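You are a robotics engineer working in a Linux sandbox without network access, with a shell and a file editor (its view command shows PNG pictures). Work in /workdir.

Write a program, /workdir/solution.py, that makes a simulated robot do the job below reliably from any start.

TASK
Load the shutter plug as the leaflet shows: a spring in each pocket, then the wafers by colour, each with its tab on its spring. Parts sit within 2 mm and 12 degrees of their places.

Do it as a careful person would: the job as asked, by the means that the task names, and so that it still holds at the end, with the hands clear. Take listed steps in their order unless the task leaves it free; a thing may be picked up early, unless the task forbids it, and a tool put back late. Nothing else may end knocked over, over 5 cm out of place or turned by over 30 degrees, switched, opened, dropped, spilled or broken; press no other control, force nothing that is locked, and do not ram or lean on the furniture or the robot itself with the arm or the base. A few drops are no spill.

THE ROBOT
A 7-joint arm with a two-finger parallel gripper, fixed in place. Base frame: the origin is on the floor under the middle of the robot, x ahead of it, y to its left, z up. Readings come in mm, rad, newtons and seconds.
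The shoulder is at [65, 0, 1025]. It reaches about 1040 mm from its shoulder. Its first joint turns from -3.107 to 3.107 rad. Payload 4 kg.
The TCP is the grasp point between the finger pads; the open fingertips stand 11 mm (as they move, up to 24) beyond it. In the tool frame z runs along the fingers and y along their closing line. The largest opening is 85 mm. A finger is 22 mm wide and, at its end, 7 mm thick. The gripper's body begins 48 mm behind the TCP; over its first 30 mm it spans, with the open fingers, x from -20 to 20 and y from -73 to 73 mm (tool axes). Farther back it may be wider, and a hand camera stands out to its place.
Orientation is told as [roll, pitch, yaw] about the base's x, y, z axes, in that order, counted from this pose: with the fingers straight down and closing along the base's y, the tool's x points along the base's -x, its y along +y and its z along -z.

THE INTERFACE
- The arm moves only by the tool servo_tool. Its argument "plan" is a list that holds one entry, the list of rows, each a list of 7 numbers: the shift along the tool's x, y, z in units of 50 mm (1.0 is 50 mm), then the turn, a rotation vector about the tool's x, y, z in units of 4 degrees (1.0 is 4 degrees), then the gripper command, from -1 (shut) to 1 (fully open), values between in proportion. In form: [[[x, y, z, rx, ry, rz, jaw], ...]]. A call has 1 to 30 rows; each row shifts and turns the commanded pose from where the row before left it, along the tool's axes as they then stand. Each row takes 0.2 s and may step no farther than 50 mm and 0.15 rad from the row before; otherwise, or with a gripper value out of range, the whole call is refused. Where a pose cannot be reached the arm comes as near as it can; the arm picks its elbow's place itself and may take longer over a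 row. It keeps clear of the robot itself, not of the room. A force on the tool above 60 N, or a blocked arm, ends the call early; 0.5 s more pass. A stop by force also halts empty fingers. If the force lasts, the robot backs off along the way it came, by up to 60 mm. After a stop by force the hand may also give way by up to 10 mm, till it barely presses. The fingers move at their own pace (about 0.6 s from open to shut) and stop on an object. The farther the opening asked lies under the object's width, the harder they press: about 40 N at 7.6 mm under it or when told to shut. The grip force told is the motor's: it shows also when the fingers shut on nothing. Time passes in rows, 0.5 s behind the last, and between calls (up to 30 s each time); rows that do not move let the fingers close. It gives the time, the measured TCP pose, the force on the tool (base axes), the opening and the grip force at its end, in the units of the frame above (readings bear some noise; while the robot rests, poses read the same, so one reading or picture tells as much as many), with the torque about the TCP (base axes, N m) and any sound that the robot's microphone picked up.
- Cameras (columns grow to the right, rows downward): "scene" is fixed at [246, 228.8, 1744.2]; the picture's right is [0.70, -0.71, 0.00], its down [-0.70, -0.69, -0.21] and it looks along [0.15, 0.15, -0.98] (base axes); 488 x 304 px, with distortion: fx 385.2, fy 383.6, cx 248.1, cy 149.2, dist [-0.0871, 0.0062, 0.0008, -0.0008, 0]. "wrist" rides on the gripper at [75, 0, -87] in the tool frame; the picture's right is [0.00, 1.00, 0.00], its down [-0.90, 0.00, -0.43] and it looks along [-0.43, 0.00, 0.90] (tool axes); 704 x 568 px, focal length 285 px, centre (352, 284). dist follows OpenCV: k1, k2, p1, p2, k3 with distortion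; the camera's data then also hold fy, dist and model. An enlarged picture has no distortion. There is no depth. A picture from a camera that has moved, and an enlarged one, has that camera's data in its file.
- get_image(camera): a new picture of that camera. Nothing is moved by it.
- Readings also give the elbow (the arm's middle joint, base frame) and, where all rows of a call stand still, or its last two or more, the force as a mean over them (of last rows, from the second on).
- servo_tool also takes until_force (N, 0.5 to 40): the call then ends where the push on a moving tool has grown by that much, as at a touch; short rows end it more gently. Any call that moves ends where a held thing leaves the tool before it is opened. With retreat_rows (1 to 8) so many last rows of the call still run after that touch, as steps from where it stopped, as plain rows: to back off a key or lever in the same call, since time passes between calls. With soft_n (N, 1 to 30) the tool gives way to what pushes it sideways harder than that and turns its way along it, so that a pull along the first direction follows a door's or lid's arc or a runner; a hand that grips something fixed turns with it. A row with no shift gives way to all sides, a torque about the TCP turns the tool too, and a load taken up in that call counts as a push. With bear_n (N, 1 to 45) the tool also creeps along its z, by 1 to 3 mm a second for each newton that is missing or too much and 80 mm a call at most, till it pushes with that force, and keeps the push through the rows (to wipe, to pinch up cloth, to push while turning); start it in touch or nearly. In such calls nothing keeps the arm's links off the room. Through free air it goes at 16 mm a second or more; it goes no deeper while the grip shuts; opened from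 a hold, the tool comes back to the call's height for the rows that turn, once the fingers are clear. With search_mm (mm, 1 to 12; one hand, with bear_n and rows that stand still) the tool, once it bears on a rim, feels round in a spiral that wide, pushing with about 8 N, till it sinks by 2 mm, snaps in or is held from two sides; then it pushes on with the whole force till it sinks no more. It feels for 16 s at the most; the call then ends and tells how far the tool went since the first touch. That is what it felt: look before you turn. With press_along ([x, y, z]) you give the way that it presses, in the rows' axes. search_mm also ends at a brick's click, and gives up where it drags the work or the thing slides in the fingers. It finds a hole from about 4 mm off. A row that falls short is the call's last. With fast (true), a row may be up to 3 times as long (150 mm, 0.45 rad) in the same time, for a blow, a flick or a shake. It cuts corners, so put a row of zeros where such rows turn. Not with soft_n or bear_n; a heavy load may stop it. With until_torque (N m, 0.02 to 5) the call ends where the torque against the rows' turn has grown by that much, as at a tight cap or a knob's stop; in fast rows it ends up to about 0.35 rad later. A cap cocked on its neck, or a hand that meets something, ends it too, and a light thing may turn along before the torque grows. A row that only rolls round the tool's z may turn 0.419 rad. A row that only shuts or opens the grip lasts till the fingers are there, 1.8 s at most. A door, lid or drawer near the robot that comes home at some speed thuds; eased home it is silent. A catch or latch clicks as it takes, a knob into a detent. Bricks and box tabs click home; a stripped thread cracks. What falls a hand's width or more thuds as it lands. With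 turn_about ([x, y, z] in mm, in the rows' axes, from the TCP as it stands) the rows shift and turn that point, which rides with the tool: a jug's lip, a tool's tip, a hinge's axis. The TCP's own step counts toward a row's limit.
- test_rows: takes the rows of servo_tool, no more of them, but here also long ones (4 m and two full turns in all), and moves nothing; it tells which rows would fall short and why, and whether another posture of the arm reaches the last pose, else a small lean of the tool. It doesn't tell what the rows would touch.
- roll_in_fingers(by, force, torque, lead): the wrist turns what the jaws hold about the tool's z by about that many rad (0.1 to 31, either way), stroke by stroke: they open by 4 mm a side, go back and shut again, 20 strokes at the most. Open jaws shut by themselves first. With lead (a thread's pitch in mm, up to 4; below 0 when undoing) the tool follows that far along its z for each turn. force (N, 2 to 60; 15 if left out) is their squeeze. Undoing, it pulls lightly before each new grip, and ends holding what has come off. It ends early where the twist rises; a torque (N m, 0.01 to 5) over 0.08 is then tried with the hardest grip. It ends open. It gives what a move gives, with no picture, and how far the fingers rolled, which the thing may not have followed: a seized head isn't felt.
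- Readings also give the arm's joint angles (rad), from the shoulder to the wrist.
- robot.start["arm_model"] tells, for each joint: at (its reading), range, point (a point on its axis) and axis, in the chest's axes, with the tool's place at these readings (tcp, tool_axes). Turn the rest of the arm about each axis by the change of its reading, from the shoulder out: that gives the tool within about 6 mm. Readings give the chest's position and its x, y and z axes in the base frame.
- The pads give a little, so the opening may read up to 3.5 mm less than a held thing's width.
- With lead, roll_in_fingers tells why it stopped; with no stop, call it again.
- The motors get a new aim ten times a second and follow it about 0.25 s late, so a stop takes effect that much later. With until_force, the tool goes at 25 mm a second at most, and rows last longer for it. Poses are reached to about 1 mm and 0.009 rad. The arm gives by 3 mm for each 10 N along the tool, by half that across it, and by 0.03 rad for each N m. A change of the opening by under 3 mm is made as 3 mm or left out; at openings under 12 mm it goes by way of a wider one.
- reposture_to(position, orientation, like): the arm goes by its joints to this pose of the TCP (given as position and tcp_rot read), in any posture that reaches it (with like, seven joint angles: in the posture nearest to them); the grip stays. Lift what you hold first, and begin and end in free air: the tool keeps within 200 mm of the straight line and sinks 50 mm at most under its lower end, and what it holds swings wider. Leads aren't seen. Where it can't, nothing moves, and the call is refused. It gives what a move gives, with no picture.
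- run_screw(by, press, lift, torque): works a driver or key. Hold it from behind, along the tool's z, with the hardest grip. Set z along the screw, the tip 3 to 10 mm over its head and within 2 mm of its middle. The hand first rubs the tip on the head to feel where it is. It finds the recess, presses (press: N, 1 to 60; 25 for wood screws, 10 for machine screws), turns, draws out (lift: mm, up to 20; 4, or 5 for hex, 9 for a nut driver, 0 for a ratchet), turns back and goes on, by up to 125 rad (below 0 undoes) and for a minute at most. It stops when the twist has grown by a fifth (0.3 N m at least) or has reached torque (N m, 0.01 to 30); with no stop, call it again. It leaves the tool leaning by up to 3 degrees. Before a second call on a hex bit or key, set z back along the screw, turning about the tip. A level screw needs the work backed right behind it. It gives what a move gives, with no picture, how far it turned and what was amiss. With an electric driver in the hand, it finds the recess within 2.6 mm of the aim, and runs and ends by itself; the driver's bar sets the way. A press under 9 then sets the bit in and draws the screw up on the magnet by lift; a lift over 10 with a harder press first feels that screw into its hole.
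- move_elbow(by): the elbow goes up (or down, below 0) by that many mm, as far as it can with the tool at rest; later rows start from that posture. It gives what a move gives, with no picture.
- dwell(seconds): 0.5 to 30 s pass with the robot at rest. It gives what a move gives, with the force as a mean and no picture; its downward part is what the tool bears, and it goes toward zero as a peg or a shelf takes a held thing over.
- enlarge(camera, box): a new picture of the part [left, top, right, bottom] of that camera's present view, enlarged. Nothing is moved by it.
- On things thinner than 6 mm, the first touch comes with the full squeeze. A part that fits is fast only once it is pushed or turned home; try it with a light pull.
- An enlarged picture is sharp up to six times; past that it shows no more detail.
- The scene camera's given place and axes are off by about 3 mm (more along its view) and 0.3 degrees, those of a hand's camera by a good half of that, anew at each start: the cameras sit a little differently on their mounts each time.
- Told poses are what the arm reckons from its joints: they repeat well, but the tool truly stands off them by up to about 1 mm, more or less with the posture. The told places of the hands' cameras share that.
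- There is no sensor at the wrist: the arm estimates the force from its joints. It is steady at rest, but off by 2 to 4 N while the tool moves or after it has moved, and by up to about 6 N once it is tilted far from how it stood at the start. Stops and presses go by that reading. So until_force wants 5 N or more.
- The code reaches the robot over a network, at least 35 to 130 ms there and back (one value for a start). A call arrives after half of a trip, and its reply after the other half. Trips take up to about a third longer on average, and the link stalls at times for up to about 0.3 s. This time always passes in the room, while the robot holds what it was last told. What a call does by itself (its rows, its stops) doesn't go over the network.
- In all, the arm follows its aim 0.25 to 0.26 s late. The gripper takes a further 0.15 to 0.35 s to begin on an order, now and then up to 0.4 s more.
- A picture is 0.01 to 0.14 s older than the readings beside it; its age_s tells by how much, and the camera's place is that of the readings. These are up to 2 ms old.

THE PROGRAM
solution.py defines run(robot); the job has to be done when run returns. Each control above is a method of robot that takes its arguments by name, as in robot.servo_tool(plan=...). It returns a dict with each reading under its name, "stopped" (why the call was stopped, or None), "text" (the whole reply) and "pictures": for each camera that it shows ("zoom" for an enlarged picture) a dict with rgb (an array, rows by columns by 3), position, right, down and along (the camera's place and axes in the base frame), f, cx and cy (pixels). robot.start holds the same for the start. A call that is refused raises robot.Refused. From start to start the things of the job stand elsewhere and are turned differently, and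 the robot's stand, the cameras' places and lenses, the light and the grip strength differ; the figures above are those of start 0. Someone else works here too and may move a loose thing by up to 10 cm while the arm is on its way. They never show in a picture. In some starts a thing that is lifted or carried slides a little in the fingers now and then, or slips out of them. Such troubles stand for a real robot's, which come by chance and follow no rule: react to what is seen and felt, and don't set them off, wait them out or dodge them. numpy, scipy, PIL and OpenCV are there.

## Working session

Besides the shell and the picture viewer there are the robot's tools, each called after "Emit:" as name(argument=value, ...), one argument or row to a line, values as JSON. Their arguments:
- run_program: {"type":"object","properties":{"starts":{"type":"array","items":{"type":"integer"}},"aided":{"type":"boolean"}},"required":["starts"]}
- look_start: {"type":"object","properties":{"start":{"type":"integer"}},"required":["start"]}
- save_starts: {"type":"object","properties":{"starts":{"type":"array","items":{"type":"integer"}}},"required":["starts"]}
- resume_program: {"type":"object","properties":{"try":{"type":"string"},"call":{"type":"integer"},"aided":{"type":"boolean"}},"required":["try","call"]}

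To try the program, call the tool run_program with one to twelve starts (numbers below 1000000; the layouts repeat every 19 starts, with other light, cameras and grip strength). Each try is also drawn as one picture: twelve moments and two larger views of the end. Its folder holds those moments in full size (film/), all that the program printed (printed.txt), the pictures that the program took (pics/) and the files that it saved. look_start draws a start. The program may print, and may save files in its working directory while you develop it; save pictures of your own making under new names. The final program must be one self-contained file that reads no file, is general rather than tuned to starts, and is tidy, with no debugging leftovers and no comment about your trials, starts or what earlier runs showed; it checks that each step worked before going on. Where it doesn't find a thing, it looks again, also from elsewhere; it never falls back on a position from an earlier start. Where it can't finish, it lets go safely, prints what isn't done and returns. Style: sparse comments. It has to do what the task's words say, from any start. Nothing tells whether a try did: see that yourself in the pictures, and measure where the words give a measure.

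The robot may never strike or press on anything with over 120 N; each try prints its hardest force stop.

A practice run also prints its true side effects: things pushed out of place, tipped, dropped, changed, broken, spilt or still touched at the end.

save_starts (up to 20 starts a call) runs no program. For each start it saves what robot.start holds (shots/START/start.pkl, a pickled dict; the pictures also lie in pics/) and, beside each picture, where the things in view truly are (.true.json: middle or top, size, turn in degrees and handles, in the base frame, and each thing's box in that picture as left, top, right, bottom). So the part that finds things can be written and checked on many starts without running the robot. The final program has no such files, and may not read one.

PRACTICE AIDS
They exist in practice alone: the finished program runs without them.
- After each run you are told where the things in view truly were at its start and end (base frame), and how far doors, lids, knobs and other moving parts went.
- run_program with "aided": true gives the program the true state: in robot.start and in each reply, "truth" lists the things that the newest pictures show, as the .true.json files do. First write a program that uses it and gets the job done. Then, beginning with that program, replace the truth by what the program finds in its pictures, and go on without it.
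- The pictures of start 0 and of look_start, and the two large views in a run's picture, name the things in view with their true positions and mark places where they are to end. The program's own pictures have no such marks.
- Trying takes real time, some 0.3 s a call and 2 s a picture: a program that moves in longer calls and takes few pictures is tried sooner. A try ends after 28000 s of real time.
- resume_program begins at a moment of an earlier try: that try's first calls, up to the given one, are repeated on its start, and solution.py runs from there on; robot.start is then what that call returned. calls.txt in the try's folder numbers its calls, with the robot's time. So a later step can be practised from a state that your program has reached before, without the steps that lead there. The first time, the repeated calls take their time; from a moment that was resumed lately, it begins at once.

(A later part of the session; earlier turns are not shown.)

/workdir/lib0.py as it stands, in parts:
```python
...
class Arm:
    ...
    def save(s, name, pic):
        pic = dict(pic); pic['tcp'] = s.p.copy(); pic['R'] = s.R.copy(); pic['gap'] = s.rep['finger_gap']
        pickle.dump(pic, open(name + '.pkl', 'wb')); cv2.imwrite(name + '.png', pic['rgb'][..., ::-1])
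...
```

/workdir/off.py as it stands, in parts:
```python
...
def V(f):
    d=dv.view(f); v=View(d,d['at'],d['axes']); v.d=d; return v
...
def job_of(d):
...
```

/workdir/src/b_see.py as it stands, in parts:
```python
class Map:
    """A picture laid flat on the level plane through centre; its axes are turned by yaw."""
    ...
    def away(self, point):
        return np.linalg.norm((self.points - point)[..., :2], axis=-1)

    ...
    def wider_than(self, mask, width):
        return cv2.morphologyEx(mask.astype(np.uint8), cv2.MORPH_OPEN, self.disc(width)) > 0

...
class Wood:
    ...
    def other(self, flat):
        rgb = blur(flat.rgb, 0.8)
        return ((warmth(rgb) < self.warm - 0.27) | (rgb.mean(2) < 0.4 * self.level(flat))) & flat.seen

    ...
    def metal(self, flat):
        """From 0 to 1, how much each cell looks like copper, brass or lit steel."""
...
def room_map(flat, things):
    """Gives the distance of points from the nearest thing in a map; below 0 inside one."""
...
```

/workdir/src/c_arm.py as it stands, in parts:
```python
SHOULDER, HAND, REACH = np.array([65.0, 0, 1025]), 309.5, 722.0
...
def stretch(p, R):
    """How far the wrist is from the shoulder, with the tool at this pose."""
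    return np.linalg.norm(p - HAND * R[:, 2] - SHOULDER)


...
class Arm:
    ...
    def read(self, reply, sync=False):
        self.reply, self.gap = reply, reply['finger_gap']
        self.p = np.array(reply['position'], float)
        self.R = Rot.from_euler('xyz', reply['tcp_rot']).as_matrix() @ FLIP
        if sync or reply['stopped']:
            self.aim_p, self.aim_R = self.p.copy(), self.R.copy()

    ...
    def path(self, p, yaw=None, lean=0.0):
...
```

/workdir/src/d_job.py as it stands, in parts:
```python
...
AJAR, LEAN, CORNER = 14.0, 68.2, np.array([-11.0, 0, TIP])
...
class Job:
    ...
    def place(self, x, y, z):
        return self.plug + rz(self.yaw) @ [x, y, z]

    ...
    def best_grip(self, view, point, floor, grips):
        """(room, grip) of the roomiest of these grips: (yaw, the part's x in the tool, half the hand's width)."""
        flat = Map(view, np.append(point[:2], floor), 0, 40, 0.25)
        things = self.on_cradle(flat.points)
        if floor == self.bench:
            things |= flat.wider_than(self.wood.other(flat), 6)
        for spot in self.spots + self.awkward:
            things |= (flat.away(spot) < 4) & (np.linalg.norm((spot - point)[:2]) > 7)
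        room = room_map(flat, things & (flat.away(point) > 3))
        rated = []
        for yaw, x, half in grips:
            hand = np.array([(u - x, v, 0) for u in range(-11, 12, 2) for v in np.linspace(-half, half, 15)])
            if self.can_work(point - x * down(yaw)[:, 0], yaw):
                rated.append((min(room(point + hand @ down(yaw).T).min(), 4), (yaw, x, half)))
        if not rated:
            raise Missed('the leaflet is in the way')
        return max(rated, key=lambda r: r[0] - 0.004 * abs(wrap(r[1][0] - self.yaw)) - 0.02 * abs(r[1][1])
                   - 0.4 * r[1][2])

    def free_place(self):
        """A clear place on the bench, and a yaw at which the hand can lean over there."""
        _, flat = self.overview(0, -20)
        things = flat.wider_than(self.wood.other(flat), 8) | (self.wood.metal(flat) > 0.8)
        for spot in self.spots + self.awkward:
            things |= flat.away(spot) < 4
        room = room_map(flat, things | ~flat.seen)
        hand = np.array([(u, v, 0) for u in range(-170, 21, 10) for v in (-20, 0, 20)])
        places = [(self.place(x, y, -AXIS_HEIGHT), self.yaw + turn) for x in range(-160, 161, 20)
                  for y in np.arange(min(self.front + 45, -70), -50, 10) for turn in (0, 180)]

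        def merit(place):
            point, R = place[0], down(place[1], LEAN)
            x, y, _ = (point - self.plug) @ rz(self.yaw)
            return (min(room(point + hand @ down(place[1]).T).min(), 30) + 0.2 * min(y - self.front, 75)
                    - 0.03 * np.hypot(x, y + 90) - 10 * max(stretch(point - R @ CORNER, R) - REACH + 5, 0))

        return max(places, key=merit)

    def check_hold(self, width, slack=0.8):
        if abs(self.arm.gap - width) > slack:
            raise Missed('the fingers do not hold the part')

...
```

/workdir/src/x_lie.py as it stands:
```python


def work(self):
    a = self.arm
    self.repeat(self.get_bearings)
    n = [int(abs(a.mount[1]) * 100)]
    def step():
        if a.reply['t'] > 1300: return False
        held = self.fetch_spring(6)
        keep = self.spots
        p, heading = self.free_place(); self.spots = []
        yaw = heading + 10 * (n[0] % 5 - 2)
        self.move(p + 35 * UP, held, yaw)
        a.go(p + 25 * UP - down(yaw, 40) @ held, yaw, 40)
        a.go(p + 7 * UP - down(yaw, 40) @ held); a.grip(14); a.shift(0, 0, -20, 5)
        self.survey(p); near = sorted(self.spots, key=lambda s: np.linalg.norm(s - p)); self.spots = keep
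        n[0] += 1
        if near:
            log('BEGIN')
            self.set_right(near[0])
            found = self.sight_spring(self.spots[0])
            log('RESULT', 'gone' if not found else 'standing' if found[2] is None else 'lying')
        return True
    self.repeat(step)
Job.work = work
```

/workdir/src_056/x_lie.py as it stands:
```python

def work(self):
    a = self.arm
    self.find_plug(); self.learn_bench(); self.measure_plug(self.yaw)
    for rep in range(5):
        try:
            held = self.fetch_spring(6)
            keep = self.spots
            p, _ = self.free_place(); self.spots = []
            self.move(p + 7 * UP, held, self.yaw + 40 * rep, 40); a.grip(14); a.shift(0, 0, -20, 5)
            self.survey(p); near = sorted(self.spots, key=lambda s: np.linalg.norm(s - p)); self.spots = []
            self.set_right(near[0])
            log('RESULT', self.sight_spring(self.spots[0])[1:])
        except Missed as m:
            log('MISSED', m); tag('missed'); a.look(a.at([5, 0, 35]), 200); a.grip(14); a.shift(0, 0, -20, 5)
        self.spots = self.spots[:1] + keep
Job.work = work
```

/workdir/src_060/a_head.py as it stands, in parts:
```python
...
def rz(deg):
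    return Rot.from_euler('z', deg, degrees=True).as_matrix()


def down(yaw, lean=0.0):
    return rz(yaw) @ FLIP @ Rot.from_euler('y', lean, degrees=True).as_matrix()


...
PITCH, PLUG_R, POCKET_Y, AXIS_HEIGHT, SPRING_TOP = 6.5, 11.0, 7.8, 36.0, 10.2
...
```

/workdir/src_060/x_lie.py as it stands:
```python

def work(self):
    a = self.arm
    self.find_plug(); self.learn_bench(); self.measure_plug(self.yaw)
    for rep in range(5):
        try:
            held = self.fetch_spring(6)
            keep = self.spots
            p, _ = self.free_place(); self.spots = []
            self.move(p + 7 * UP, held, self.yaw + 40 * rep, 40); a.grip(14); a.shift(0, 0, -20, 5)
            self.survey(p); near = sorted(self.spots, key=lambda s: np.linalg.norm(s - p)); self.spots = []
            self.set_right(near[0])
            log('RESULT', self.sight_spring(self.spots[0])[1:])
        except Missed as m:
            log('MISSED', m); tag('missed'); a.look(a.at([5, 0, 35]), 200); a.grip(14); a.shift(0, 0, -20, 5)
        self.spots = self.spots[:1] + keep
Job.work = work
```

View /tmp/m.png

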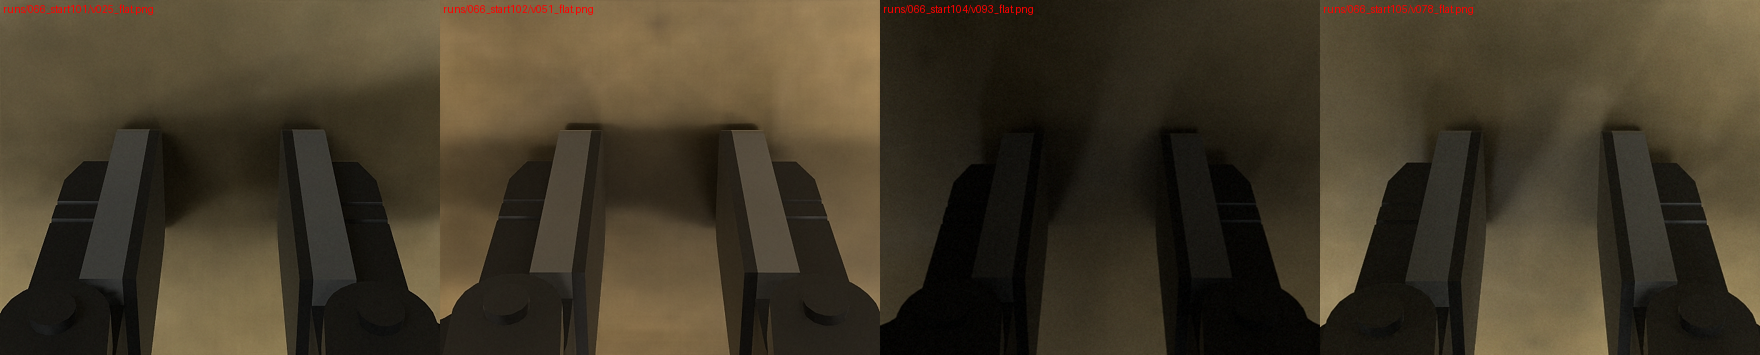

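```bash
cd /workdir && sed -i 's/- 0.4 \* r\[1\]\[2\])/+ 0.4 * r[1][2])/' src/d_job.py && grep -n "0.4 \* r" src/d_job.py && grep -n "free\|_over" runs/068_start110/log.txt | sed -n 1,14p;  grep -n "free\|_over" runs/068_start101/log.txt | tail -3; python3 - <<'E'
from PIL import Image, ImageDraw
import glob
fs=sorted(glob.glob('runs/068_start110/v04[0-3]_over.png'))[-1:]+['runs/068_start110/v045_corner.png']+sorted(glob.glob('runs/068_start101/v14[0-7]_over.png'))[-1:]+['runs/068_start101/v149_corner.png']
print(fs)
W=Image.new('RGB',(704*2,568*2))
for i,f in enumerate(fs[:12]):
    im=Image.open(f).resize((704,568)); ImageDraw.Draw(im).text((3,3),f,fill='red'); W.paste(im,(704*(i%2),568*(i//2)))
W.save('/tmp/m.png')
E
```

```text
202:                   + 0.4 * r[1][2])
9:      [v005_over t=20.8]
20:      [v008_over t=47.3]
27:      [v010_over t=65.3]
28:free [120. -63. -36.] -44.900965383718635
70:      [v021_over t=179.7]
77:      [v023_over t=198.0]
78:free [120. -63. -36.] -44.900965383718635
126:      [v038_over t=320.4]
133:      [v040_over t=340.6]
134:free [ 80. -73. -36.] 135.09903461628136
175:      [v052_over t=457.0]
182:      [v054_over t=476.7]
183:free [-160. -183.  -36.] 135.09903461628136
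249:      [v070_over t=625.7]
507:free [-40.  -81.5 -36. ] 134.95994228105235
545:      [v144_over t=1289.9]
546:free [-100.   -81.5  -36. ] 134.95994228105235
['runs/068_start110/v040_over.png', 'runs/068_start110/v045_corner.png', 'runs/068_start101/v144_over.png', 'runs/068_start101/v149_corner.png']
```

View /tmp/m.png

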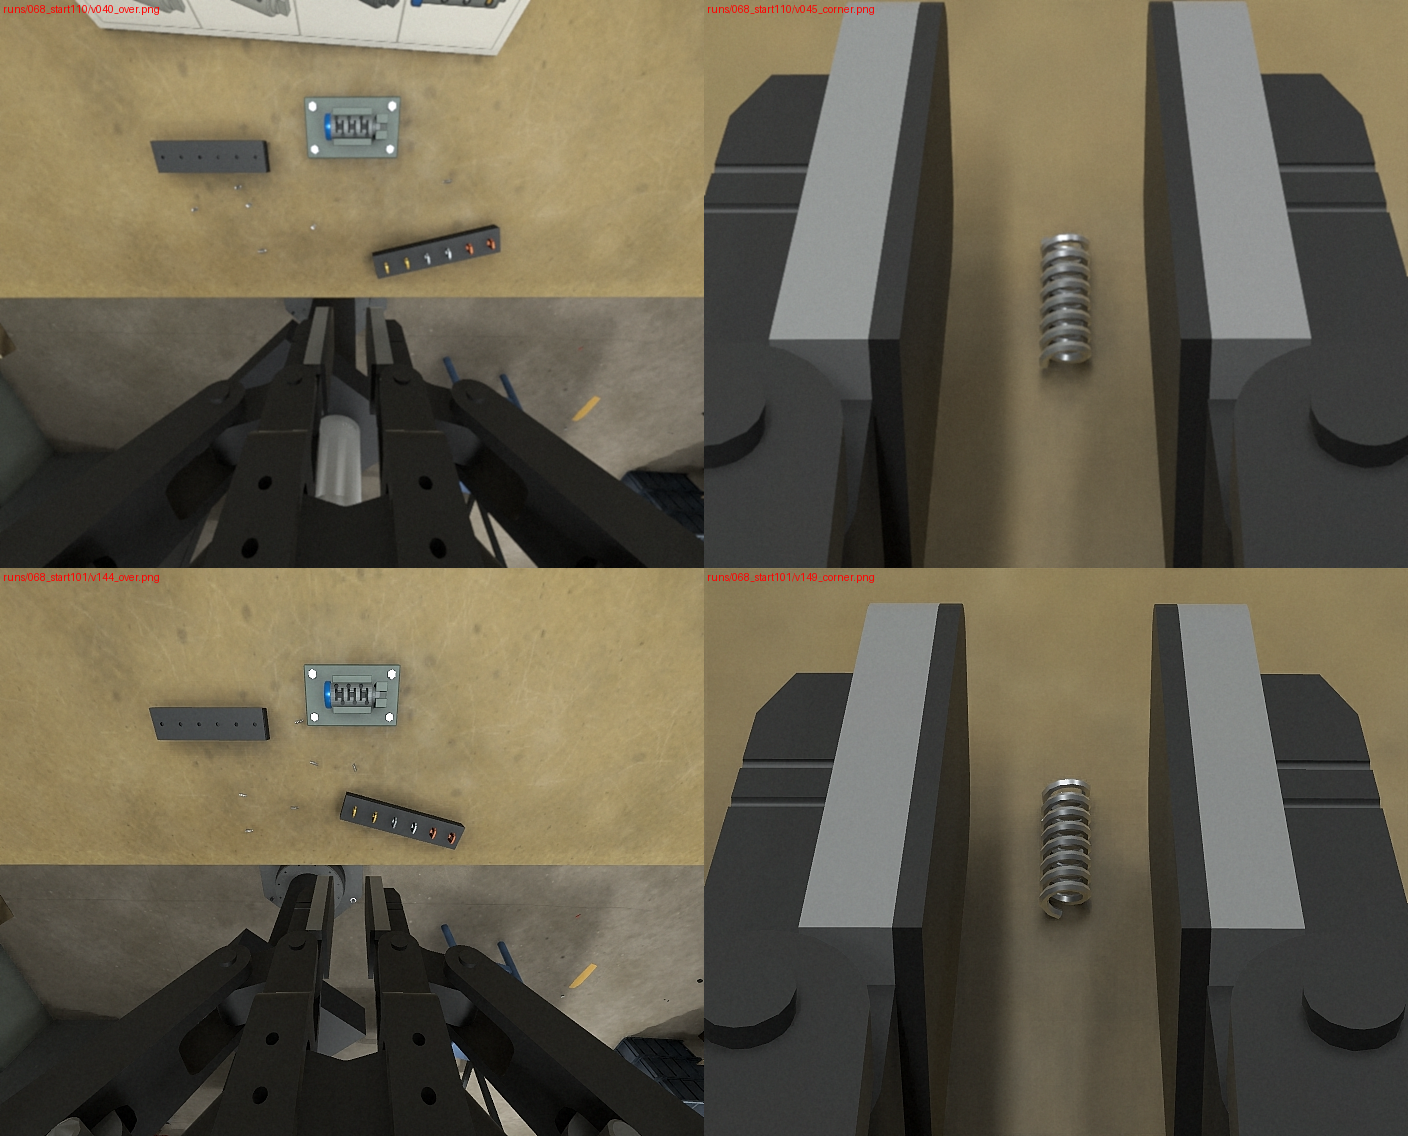

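```bash
cd /workdir && sed -n 76,170p src/a_head.py; cat off.py; grep -n "def room_map" -A14 src/*.py;  grep -n "def front_edge" -A14 src/*.py
```

```text
    rise = gaussian_filter1d(profile, 2, axis=1, order=1, mode='nearest') * 2
    k, i = np.clip(rise.argmax(1), 1, len(t) - 2), np.arange(len(uv))
    a, b, c = rise[i, k - 1], rise[i, k], rise[i, k + 1]
    return t[k] + 0.5 * np.clip(0.5 * (a - c) / np.minimum(a - 2 * b + c, -1e-9), -1, 1), b


def fit_edges(view, model, x, reach, stiff=0.0, light=None):
    """Fits model(x) -> (edge points, steps toward their bright side); x[:3] is a shift.

    Returns x and the share of the points that lie on an edge.
    """
    img = np.log((view.grey if light is None else light) + 12)

    def shown(x):
        points, steps = model(x)
        uv = view.px(points)
        return uv, unit(view.px(points + 0.02 * steps) - uv)

    x = np.array(x, float)
    if reach:
        gy, gx = (np.clip(g, -0.04, 0.04) for g in np.gradient(blur(img, 2.5)))
        uv, normal = shown(x)
        shifts = np.mgrid[-reach:reach + 1:3, -reach:reach + 1:3].reshape(2, -1).T
        u, v = np.clip(uv.round().astype(int) + shifts[:, None], 0, np.array(img.shape[::-1]) - 1).T
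        best = shifts[(gx[v, u].T @ normal[:, 0] + gy[v, u].T @ normal[:, 1]).argmax()]
        depth = (model(x)[0].mean(0) - view.at) @ view.axes[:, 2]
        x[:3] += view.axes[:, :2] @ (best / view.f) * depth
    start = x.copy()
    for span in (9, 5, 3):
        uv, normal = shown(x)
        off, rise = edge_offsets(img, uv, normal, span)
        seen = (rise > 0.015) & view.inside(model(x)[0], 3)
        if seen.sum() < 12:
            return x, 0.0
        goal = uv + normal * off[:, None]
        misfit = lambda x: ((view.px(model(x)[0]) - goal) * normal).sum(1)[seen]
        x = least_squares(lambda x: np.append(misfit(x), stiff * (x - start)), x, loss='cauchy', f_scale=0.7).x
    return x, float((abs(misfit(x)) < 1.2).sum() / len(seen))


def find_mount(pic):
    """The hand camera's true place in the tool frame, from the side faces of the shut fingers."""
    rows = []
    for s in (-1, 1):
        rows += [(s * 5.7, z, -s, 0) for z in np.arange(-11, 6, 0.5)]
        rows += [(s * 5.7, z, s, 0) for z in np.arange(14, 20, 0.5)]
        rows += [(s * y, -13.35, 0, 1) for y in np.arange(1.6, 5.3, 0.2)]
        rows += [(s * y, 20.7, 0, 1) for y in np.arange(0.02, 0.5, 0.025)]
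    rows = np.array(rows)
    points, steps = np.insert(rows[:, :2], 0, 11, axis=1), np.insert(rows[:, 2:], 0, 0, axis=1)
    model = lambda x: (points * [1, 1 + x[3] / 5.7, 1] + x[:3], steps)
    view = View(pic, CAM_AT, CAM_AXES)
    x, share = max((fit_edges(view, model, [-d / 2, 0, d, 0], 90) for d in range(-6, 7, 3)), key=lambda fit: fit[1])
    return CAM_AT - x[:3], share


PITCH, PLUG_R, POCKET_Y, AXIS_HEIGHT, SPRING_TOP = 6.5, 11.0, 7.8, 36.0, 10.2


def side_of(slot):
    return 1 if slot % 2 == 0 else -1


def slot_edges(slots, pockets):
    """Rims of these slots and pockets in the plug's frame: x from the blue end, y to the first pocket."""
    rows = []
    for slot in slots:
        x, s = (slot - 2.5) * PITCH, side_of(slot)
        for y in np.arange(-5.5, 5.3, 0.5):
            rows.append((x - s * 1.3, s * y, -s, 0))
            if abs(y) > 3.9:
                rows.append((x + s * 1.3, s * y, s, 0))
        rows += [(x + d, -s * 6.05, 0, -s) for d in (-0.7, -0.35, 0, 0.35, 0.7)]
    for slot in pockets:
        x, s = (slot - 2.5) * PITCH, side_of(slot)
        for a in np.radians(np.arange(-130, 131, 10)):
            rows.append((x + 2.3 * np.sin(a), s * (POCKET_Y + 2.3 * np.cos(a)), np.sin(a), s * np.cos(a)))
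    x, y, nx, ny = np.array(rows).T
    z = np.sqrt(PLUG_R ** 2 - y ** 2)
    return np.stack([x, y, z], 1), np.stack([nx, ny, -ny * y / z], 1)


def fit_plug(view, centre, yaw, reach, slots=range(6), pockets=range(6), stiff=0.0):
    points, steps = slot_edges(slots, pockets)
    facing = (unit(points * [0, 1, 1]) * unit((view.at - centre) @ rz(yaw))).sum(1) > 0.3
    points, steps = points[facing], steps[facing]
    x, share = fit_edges(view, lambda x: (points @ rz(x[3]).T + x[:3], steps @ rz(x[3]).T), [*centre, yaw], reach,
                         stiff * np.array([0, 0, 1, 1]))
    return x[:3], x[3], share
import glob, re, os, sys, numpy as np
def log(*a): pass
def tag(*a): pass
exec(''.join(open(f'/workdir/src/{n}.py').read() for n in ('a_head','b_see','c_arm','d_job')))
from ld import *
import dv
np.set_printoptions(suppress=True,precision=2,linewidth=200,legacy='1.25')
def V(f):
    d=dv.view(f); v=View(d,d['at'],d['axes']); v.d=d; return v
def mid(v,z): return v.lift(v.at+v.ray([352,284]),z)
def nums(l): return [float(x) for x in re.findall(r'-?\d+\.?\d*(?:e-?\d+)?',l)]
def job_of(d):
    L=open(d+'/log.txt').read().split('\n')
    j=Job.__new__(Job); j.chance=np.random.default_rng(0); j.misses=0; j.spots=[]; j.awkward=[]; j.rack=None; j.open=list(range(6))
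    k=[i for i,l in enumerate(L) if l.startswith('plug ') and nums(l)[-1]>.6][0]
    n=nums(L[k]); name=re.search(r'v\d+_\w+',L[k-1]).group()
    j.neutral=plug_grey(V(f'{d}/{name}.png'),np.array(n[:3]),n[3])
    f=[nums(l) for l in L if l.startswith('fit')][:2]; f=np.mean(f,0); j.plug,j.yaw=f[:3],f[3]; j.bench=j.plug[2]-36
    v=V(sorted(glob.glob(d+'/*_over.png'))[0]); flat=Map(v,j.place(0,0,-36),j.yaw,(420,260),1.5)
    j.wood=Wood(flat.rgb[flat.away(j.place(0,-60,0))<130],j.neutral); j.leaflet_room=room_map(flat,leaflet_area(flat,j.wood)); j.front=front_edge(flat)
    j.log=L; j.cradle=j.plug.copy(); j.seated=set()
    return j
def triples(d):
    fs=sorted(glob.glob(d+'/*_three.png'))
    return [fs[k:k+3] for k in range(0,len(fs)-2,3)]
src/b_see.py:246:def room_map(flat, things):
src/b_see.py-247-    """Gives the distance of points from the nearest thing in a map; below 0 inside one."""
src/b_see.py-248-    room = flat.res * (distance_transform_edt(~things) - distance_transform_edt(things))
src/b_see.py-249-    if not things.any():
src/b_see.py-250-        room[:] = 99
src/b_see.py-251-    cell = lambda points: ((points - flat.centre) @ flat.axes / flat.res + flat.mid)[..., ::-1].T
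src/b_see.py-252-    return lambda points: map_coordinates(room, cell(np.atleast_2d(points)), order=1, mode='nearest')
src/b_see.py-253-
src/b_see.py-254-
src/b_see.py-255-def leaflet_area(flat, wood):
src/b_see.py-256-    """The part of a map that the standing leaflet covers."""
src/b_see.py-257-    paper = wood.paper(flat).astype(np.uint8)
src/b_see.py-258-    area = np.zeros_like(paper)
src/b_see.py-259-    paper[flat.points[..., :2] @ unit(flat.centre[:2]) < np.linalg.norm(flat.centre[:2])] = 0
src/b_see.py-260-    if paper.any():
src/b_see.py:265:def front_edge(flat):
src/b_see.py-266-    """The y, in the map's axes, at which the bench ends toward the robot."""
src/b_see.py-267-    rows = np.percentile(flat.grey[:int(flat.mid[1])], 70, axis=1)
src/b_see.py-268-    return (gaussian_filter1d(rows, 1.5, order=1).argmax() - flat.mid[1]) * flat.res
src/b_see.py-269-
src/b_see.py-270-
src/b_see.py-271-RACK_HEIGHT, RACK_PITCH, WAFER_TOP = 19.0, 28.0, 34.0
src/b_see.py-272-
src/b_see.py-273-
src/b_see.py-274-def rack_shape(x, y):
src/b_see.py-275-    ends = contrast((abs(abs(x) - 76) < 10) & (abs(y) < 18), (abs(abs(x) - 81) < 15) & (abs(y) < 28))
src/b_see.py-276-    return (ends + contrast((abs(x) < 86) & (abs(y) < 18), (abs(x) < 96) & (abs(y) < 28))) / 2
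src/b_see.py-277-
src/b_see.py-278-
src/b_see.py-279-def find_rack(view, near, wood):
```

```bash
cd /workdir && cp src/d_job.py /tmp/d_old.py && python3 - <<'E'
p='/workdir/src/d_job.py'; s=open(p).read()
old=s[s.index("        things = flat.wider_than(self.wood.other(flat), 8) | (self.wood.metal(flat) > 0.8)\n        for spot in self.spots + self.awkward:\n            things |= flat.away(spot) < 4\n        room = room_map(flat, things | ~flat.seen)"):s.index("        return max(places, key=merit)")]
new='''        large = flat.wider_than(self.wood.other(flat), 8)
        things = large | (self.wood.metal(flat) > 0.8)
        for spot in self.spots + self.awkward:
            things |= flat.away(spot) < 4
        room = room_map(flat, things | ~flat.seen)
        knuckle_room = room_map(flat, large & ((flat.points - self.plug) @ rz(self.yaw)[:, 1] > self.front + 5))
        hand = np.array([(u, v, 0) for u in range(-170, 21, 10) for v in (-20, 0, 20)])
        knuckles = np.array([(u, v, 0) for u in range(-110, -59, 10) for v in (-40, 40)])
        places = [(self.place(x, y, -AXIS_HEIGHT), self.yaw + turn) for x in range(-160, 161, 20)
                  for y in np.arange(min(self.front + 45, -70), -50, 10) for turn in (0, 180)]

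        def merit(place):
            point, level, R = place[0], down(place[1]), down(place[1], LEAN)
            x, y, _ = (point - self.plug) @ rz(self.yaw)
            clear = min(room(point + hand @ level.T).min(), knuckle_room(point + knuckles @ level.T).min(), 30)
            return (clear + 0.2 * min(y - self.front, 75) - 0.03 * np.hypot(x, y + 90)
                    - 10 * max(stretch(point - R @ CORNER, R) - REACH + 5, 0))

'''
s=s.replace(old,new); open(p,'w').write(s)
E
cat > /tmp/fp.py <<'E'
import sys; sys.path.insert(0,'/workdir')
from off import *
import textwrap
o=open('/tmp/d_old.py').read(); src=textwrap.dedent(o[o.index('    def free_place'):o.index('    def check_hold')]).replace('def free_place','def old_place'); exec(src)
def rooms(j,flat,pl):
    large = flat.wider_than(j.wood.other(flat), 8); things = large | (j.wood.metal(flat) > 0.8)
    room = room_map(flat, things | ~flat.seen); kr=room_map(flat, large & ((flat.points - j.plug) @ rz(j.yaw)[:, 1] > j.front + 5))
    hand = np.array([(u, v, 0) for u in range(-170, 21, 10) for v in (-20, 0, 20)]); kn = np.array([(u, v, 0) for u in range(-110, -59, 10) for v in (-40, 40)])
    L=down(pl[1]); x,y,_=(pl[0]-j.plug)@rz(j.yaw)
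    return '(%4.0f,%4.0f,%3.0f) edge %3.0f hand %3.0f knuckle %3.0f'%(x,y,pl[1]-j.yaw,y-j.front,room(pl[0]+hand@L.T).min(),kr(pl[0]+kn@L.T).min())
for d in sorted(glob.glob('runs/06[78]_start*')):
    j=job_of(d); L=j.log
    names=[re.search(r'v\d+_\w+',L[i-1]).group() for i,l in enumerate(L) if l.startswith('free ')]
    for n in (names[0],names[-1]):
        v=V(f'{d}/{n}.png'); flat=Map(v,j.place(0,0,-36),j.yaw,(420,260),1.5); j.overview=lambda *a:(v,flat)
        print(d[5:],n,rooms(j,flat,old_place(j)),'|',rooms(j,flat,j.free_place()))
E
python3 /tmp/fp.py
```

```text
067_start100 v010_over (   0,-154,180) edge  75 hand  31 knuckle  67 | (   0,-154,180) edge  75 hand  31 knuckle  67
067_start100 v124_over (   0,-164,  0) edge  65 hand  32 knuckle  12 | ( -60,-164,  0) edge  65 hand  32 knuckle  38
067_start101 v010_over ( -80,-132,180) edge  95 hand  39 knuckle  45 | ( -80,-132,180) edge  95 hand  39 knuckle  45
067_start101 v144_over ( -20, -72,  0) edge 155 hand  21 knuckle   2 | (  -0, -81,  0) edge 145 hand  14 knuckle  10
067_start102 v010_over (  20, -84,  0) edge 145 hand  33 knuckle  18 | ( 100, -75,  0) edge 155 hand  34 knuckle  34
067_start102 v134_over (  80, -85,  0) edge 145 hand  30 knuckle  21 | ( 100, -75,  0) edge 155 hand  34 knuckle  34
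067_start103 v012_over ( -60, -95,180) edge 135 hand  33 knuckle  33 | ( -60, -95,180) edge 135 hand  33 knuckle  33
067_start103 v144_over (  40, -75,180) edge 155 hand  23 knuckle   3 | ( 160,-185,  0) edge  45 hand  34 knuckle  60
067_start104 v010_over ( -40,-164,180) edge  65 hand  29 knuckle  76 | ( -40,-164,180) edge  65 hand  29 knuckle  76
067_start104 v148_over (-160,-155,180) edge  75 hand  33 knuckle  67 | (-160,-155,180) edge  75 hand  33 knuckle  67
067_start105 v010_over (   0,-143,  0) edge  85 hand  34 knuckle  72 | (   0,-143,  0) edge  85 hand  34 knuckle  72
067_start105 v115_over (   0, -93,  0) edge 135 hand  43 knuckle  24 | (   0,-103,  0) edge 125 hand  51 knuckle  34
067_start106 v010_over ( -20, -85,  0) edge 145 hand  33 knuckle  13 | (  20,-115,180) edge 115 hand  33 knuckle  33
067_start106 v126_over ( -20, -85,  0) edge 145 hand  33 knuckle  13 | (-120,-135,180) edge  95 hand  30 knuckle  46
067_start107 v010_over (   0,-154,180) edge  75 hand  33 knuckle  67 | (   0,-154,180) edge  75 hand  33 knuckle  67
067_start107 v132_over (  -0,-105,180) edge 125 hand  29 knuckle  16 | (  40,-104,180) edge 125 hand  29 knuckle  33
067_start112 v010_over (  -0, -89,  0) edge 145 hand  32 knuckle  17 | (  -0,-109,  0) edge 125 hand  52 knuckle  35
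067_start112 v135_over (  -0, -89,  0) edge 145 hand  32 knuckle  17 | (  -0,-109,  0) edge 125 hand  52 knuckle  35
067_start113 v010_over ( -60,-153,180) edge  75 hand  31 knuckle  65 | ( -60,-153,180) edge  75 hand  31 knuckle  65
067_start113 v128_over (-120,-143,180) edge  85 hand  40 knuckle  55 | (-120,-143,180) edge  85 hand  40 knuckle  55
067_start114 v010_over ( -40,-105,180) edge 125 hand  31 knuckle  16 | ( -40,-124,180) edge 105 hand  34 knuckle  36
067_start114 v125_over (   0, -95,  0) edge 135 hand  43 knuckle  24 | (  -0,-104,  0) edge 125 hand  53 knuckle  34
067_start115 v010_over (  60,-145,180) edge  85 hand  31 knuckle  73 | (  60,-145,180) edge  85 hand  31 knuckle  73
067_start115 v131_over (  -0,-174,  0) edge  55 hand  34 knuckle  35 | (  -0,-174,  0) edge  55 hand  34 knuckle  35
068_start101 v013_over (-160,-132,180) edge  95 hand  39 knuckle  45 | (-160,-132,180) edge  95 hand  39 knuckle  45
068_start101 v144_over ( -20, -72,  0) edge 155 hand  21 knuckle   1 | (  20, -82,180) edge 145 hand  14 knuckle  11
068_start108 v010_over (  -0, -95,  0) edge 135 hand  43 knuckle  24 | (  -0,-105,  0) edge 125 hand  53 knuckle  34
068_start108 v131_over (  80,-104,  0) edge 125 hand  34 knuckle  46 | (  80,-104,  0) edge 125 hand  34 knuckle  46
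068_start109 v010_over ( -60,-114,180) edge 115 hand  36 knuckle  29 | ( -60,-124,180) edge 105 hand  35 knuckle  40
068_start109 v123_over ( -60,-174,180) edge  55 hand  33 knuckle  91 | ( -60,-174,180) edge  55 hand  33 knuckle  91
068_start110 v010_over ( 120, -63,  0) edge 165 hand  36 knuckle  16 | (-120,-153,180) edge  75 hand  36 knuckle  65
068_start110 v141_over (-160,-133,180) edge  95 hand  30 knuckle  45 | (-160,-133,180) edge  95 hand  30 knuckle  45
068_start111 v010_over (  40, -84,  0) edge 145 hand  33 knuckle  47 | (  40, -84,  0) edge 145 hand  33 knuckle  47
068_start111 v123_over (  40, -84,  0) edge 145 hand  33 knuckle  47 | (  40, -84,  0) edge 145 hand  33 knuckle  47
068_start115 v010_over (   0,-136,180) edge  95 hand  37 knuckle  48 | (   0,-136,180) edge  95 hand  37 knuckle  48
068_start115 v124_over ( -40,-156,  0) edge  75 hand  30 knuckle  32 | ( -40,-156,  0) edge  75 hand  30 knuckle  32
068_start117 v010_over ( -40,-106,180) edge 125 hand  38 knuckle  18 | ( -40,-126,180) edge 105 hand  38 knuckle  38
068_start117 v127_over ( -40,-136,180) edge  95 hand  38 knuckle  48 | ( -40,-136,180) edge  95 hand  38 knuckle  48
068_start118 v010_over ( 120, -53,  0) edge 175 hand  32 knuckle  12 | ( -40,-163,180) edge  65 hand  32 knuckle  61
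068_start118 v127_over ( 120, -53,  0) edge 175 hand  34 knuckle  14 | ( -40,-163,180) edge  65 hand  35 knuckle  61
068_start119 v010_over (  -0,-103,180) edge 125 hand  35 knuckle  15 | (  20,-113,180) edge 115 hand  35 knuckle  33
068_start119 v128_over (  -0,-103,180) edge 125 hand  35 knuckle  15 | (  20,-113,180) edge 115 hand  36 knuckle  33
068_start120 v010_over ( -80,-125,180) edge 105 hand  31 knuckle  36 | ( -80,-125,180) edge 105 hand  31 knuckle  36
068_start120 v126_over ( -20, -74,  0) edge 155 hand  23 knuckle   3 | ( -80,-175,180) edge  55 hand  29 knuckle  86
068_start121 v010_over (  20, -85,  0) edge 145 hand  33 knuckle  18 | ( 100, -74,  0) edge 155 hand  35 knuckle  34
068_start121 v127_over (  80, -84,  0) edge 145 hand  32 knuckle  22 | ( 100, -74,  0) edge 155 hand  35 knuckle  34
068_start122 v012_over (  20, -83,180) edge 145 hand  28 knuckle  12 | ( -20, -73,180) edge 155 hand  21 knuckle  26
068_start122 v147_over ( -40, -83,180) edge 145 hand  31 knuckle  36 | ( -40, -83,180) edge 145 hand  31 knuckle  36
```

```bash
cd /workdir && sed -i 's/for v in (-40, 40)\])/for v in (-32, 32)])/' src/d_job.py && python3 /tmp/fp.py | awk -F'|' '{split($1,a," "); l=$1; sub(/^[^(]*/,"",l); gsub(/ /,"",l); r=$2; gsub(/ /,"",r); if (l!=r) print}' ; ./build.sh src/x_lie.py
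```

```text
067_start100 v124_over (   0,-164,  0) edge  65 hand  32 knuckle  12 | ( -60,-164,  0) edge  65 hand  32 knuckle  38
067_start101 v144_over ( -20, -72,  0) edge 155 hand  21 knuckle   2 | (  -0, -81,  0) edge 145 hand  14 knuckle  10
067_start102 v010_over (  20, -84,  0) edge 145 hand  33 knuckle  18 | (  80, -85,  0) edge 145 hand  34 knuckle  22
067_start102 v134_over (  80, -85,  0) edge 145 hand  30 knuckle  21 | ( 100, -84,  0) edge 145 hand  38 knuckle  25
067_start103 v144_over (  40, -75,180) edge 155 hand  23 knuckle   3 | ( 160,-185,  0) edge  45 hand  34 knuckle  60
067_start106 v010_over ( -20, -85,  0) edge 145 hand  33 knuckle  13 | (  -0,-115,180) edge 115 hand  32 knuckle  27
067_start106 v126_over ( -20, -85,  0) edge 145 hand  33 knuckle  13 | ( -20, -95,  0) edge 135 hand  27 knuckle  23
067_start107 v132_over (  -0,-105,180) edge 125 hand  29 knuckle  16 | (  20,-105,180) edge 125 hand  29 knuckle  24
067_start112 v010_over (  -0, -89,  0) edge 145 hand  32 knuckle  17 | (  -0, -99,  0) edge 135 hand  42 knuckle  26
067_start112 v135_over (  -0, -89,  0) edge 145 hand  32 knuckle  17 | (  -0, -99,  0) edge 135 hand  42 knuckle  26
067_start114 v010_over ( -40,-105,180) edge 125 hand  31 knuckle  16 | ( -40,-114,180) edge 115 hand  31 knuckle  26
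068_start101 v144_over ( -20, -72,  0) edge 155 hand  21 knuckle   1 | (   0, -81,  0) edge 145 hand  14 knuckle  10
068_start110 v010_over ( 120, -63,  0) edge 165 hand  36 knuckle  16 | ( 120, -53,  0) edge 175 hand  45 knuckle  26
068_start117 v010_over ( -40,-106,180) edge 125 hand  38 knuckle  18 | ( -40,-116,180) edge 115 hand  38 knuckle  28
068_start118 v010_over ( 120, -53,  0) edge 175 hand  32 knuckle  12 | ( -40,-163,180) edge  65 hand  32 knuckle  61
068_start118 v127_over ( 120, -53,  0) edge 175 hand  34 knuckle  14 | ( -40,-163,180) edge  65 hand  35 knuckle  61
068_start119 v010_over (  -0,-103,180) edge 125 hand  35 knuckle  15 | (  -0,-113,180) edge 115 hand  45 knuckle  25
068_start119 v128_over (  -0,-103,180) edge 125 hand  35 knuckle  15 | (  -0,-113,180) edge 115 hand  45 knuckle  25
068_start120 v126_over ( -20, -74,  0) edge 155 hand  23 knuckle   3 | ( -80,-175,180) edge  55 hand  29 knuckle  86
068_start121 v010_over (  20, -85,  0) edge 145 hand  33 knuckle  18 | (  80, -84,  0) edge 145 hand  34 knuckle  22
068_start122 v012_over (  20, -83,180) edge 145 hand  28 knuckle  12 | (   0, -83,180) edge 145 hand  26 knuckle  16
1848 solution.py
```

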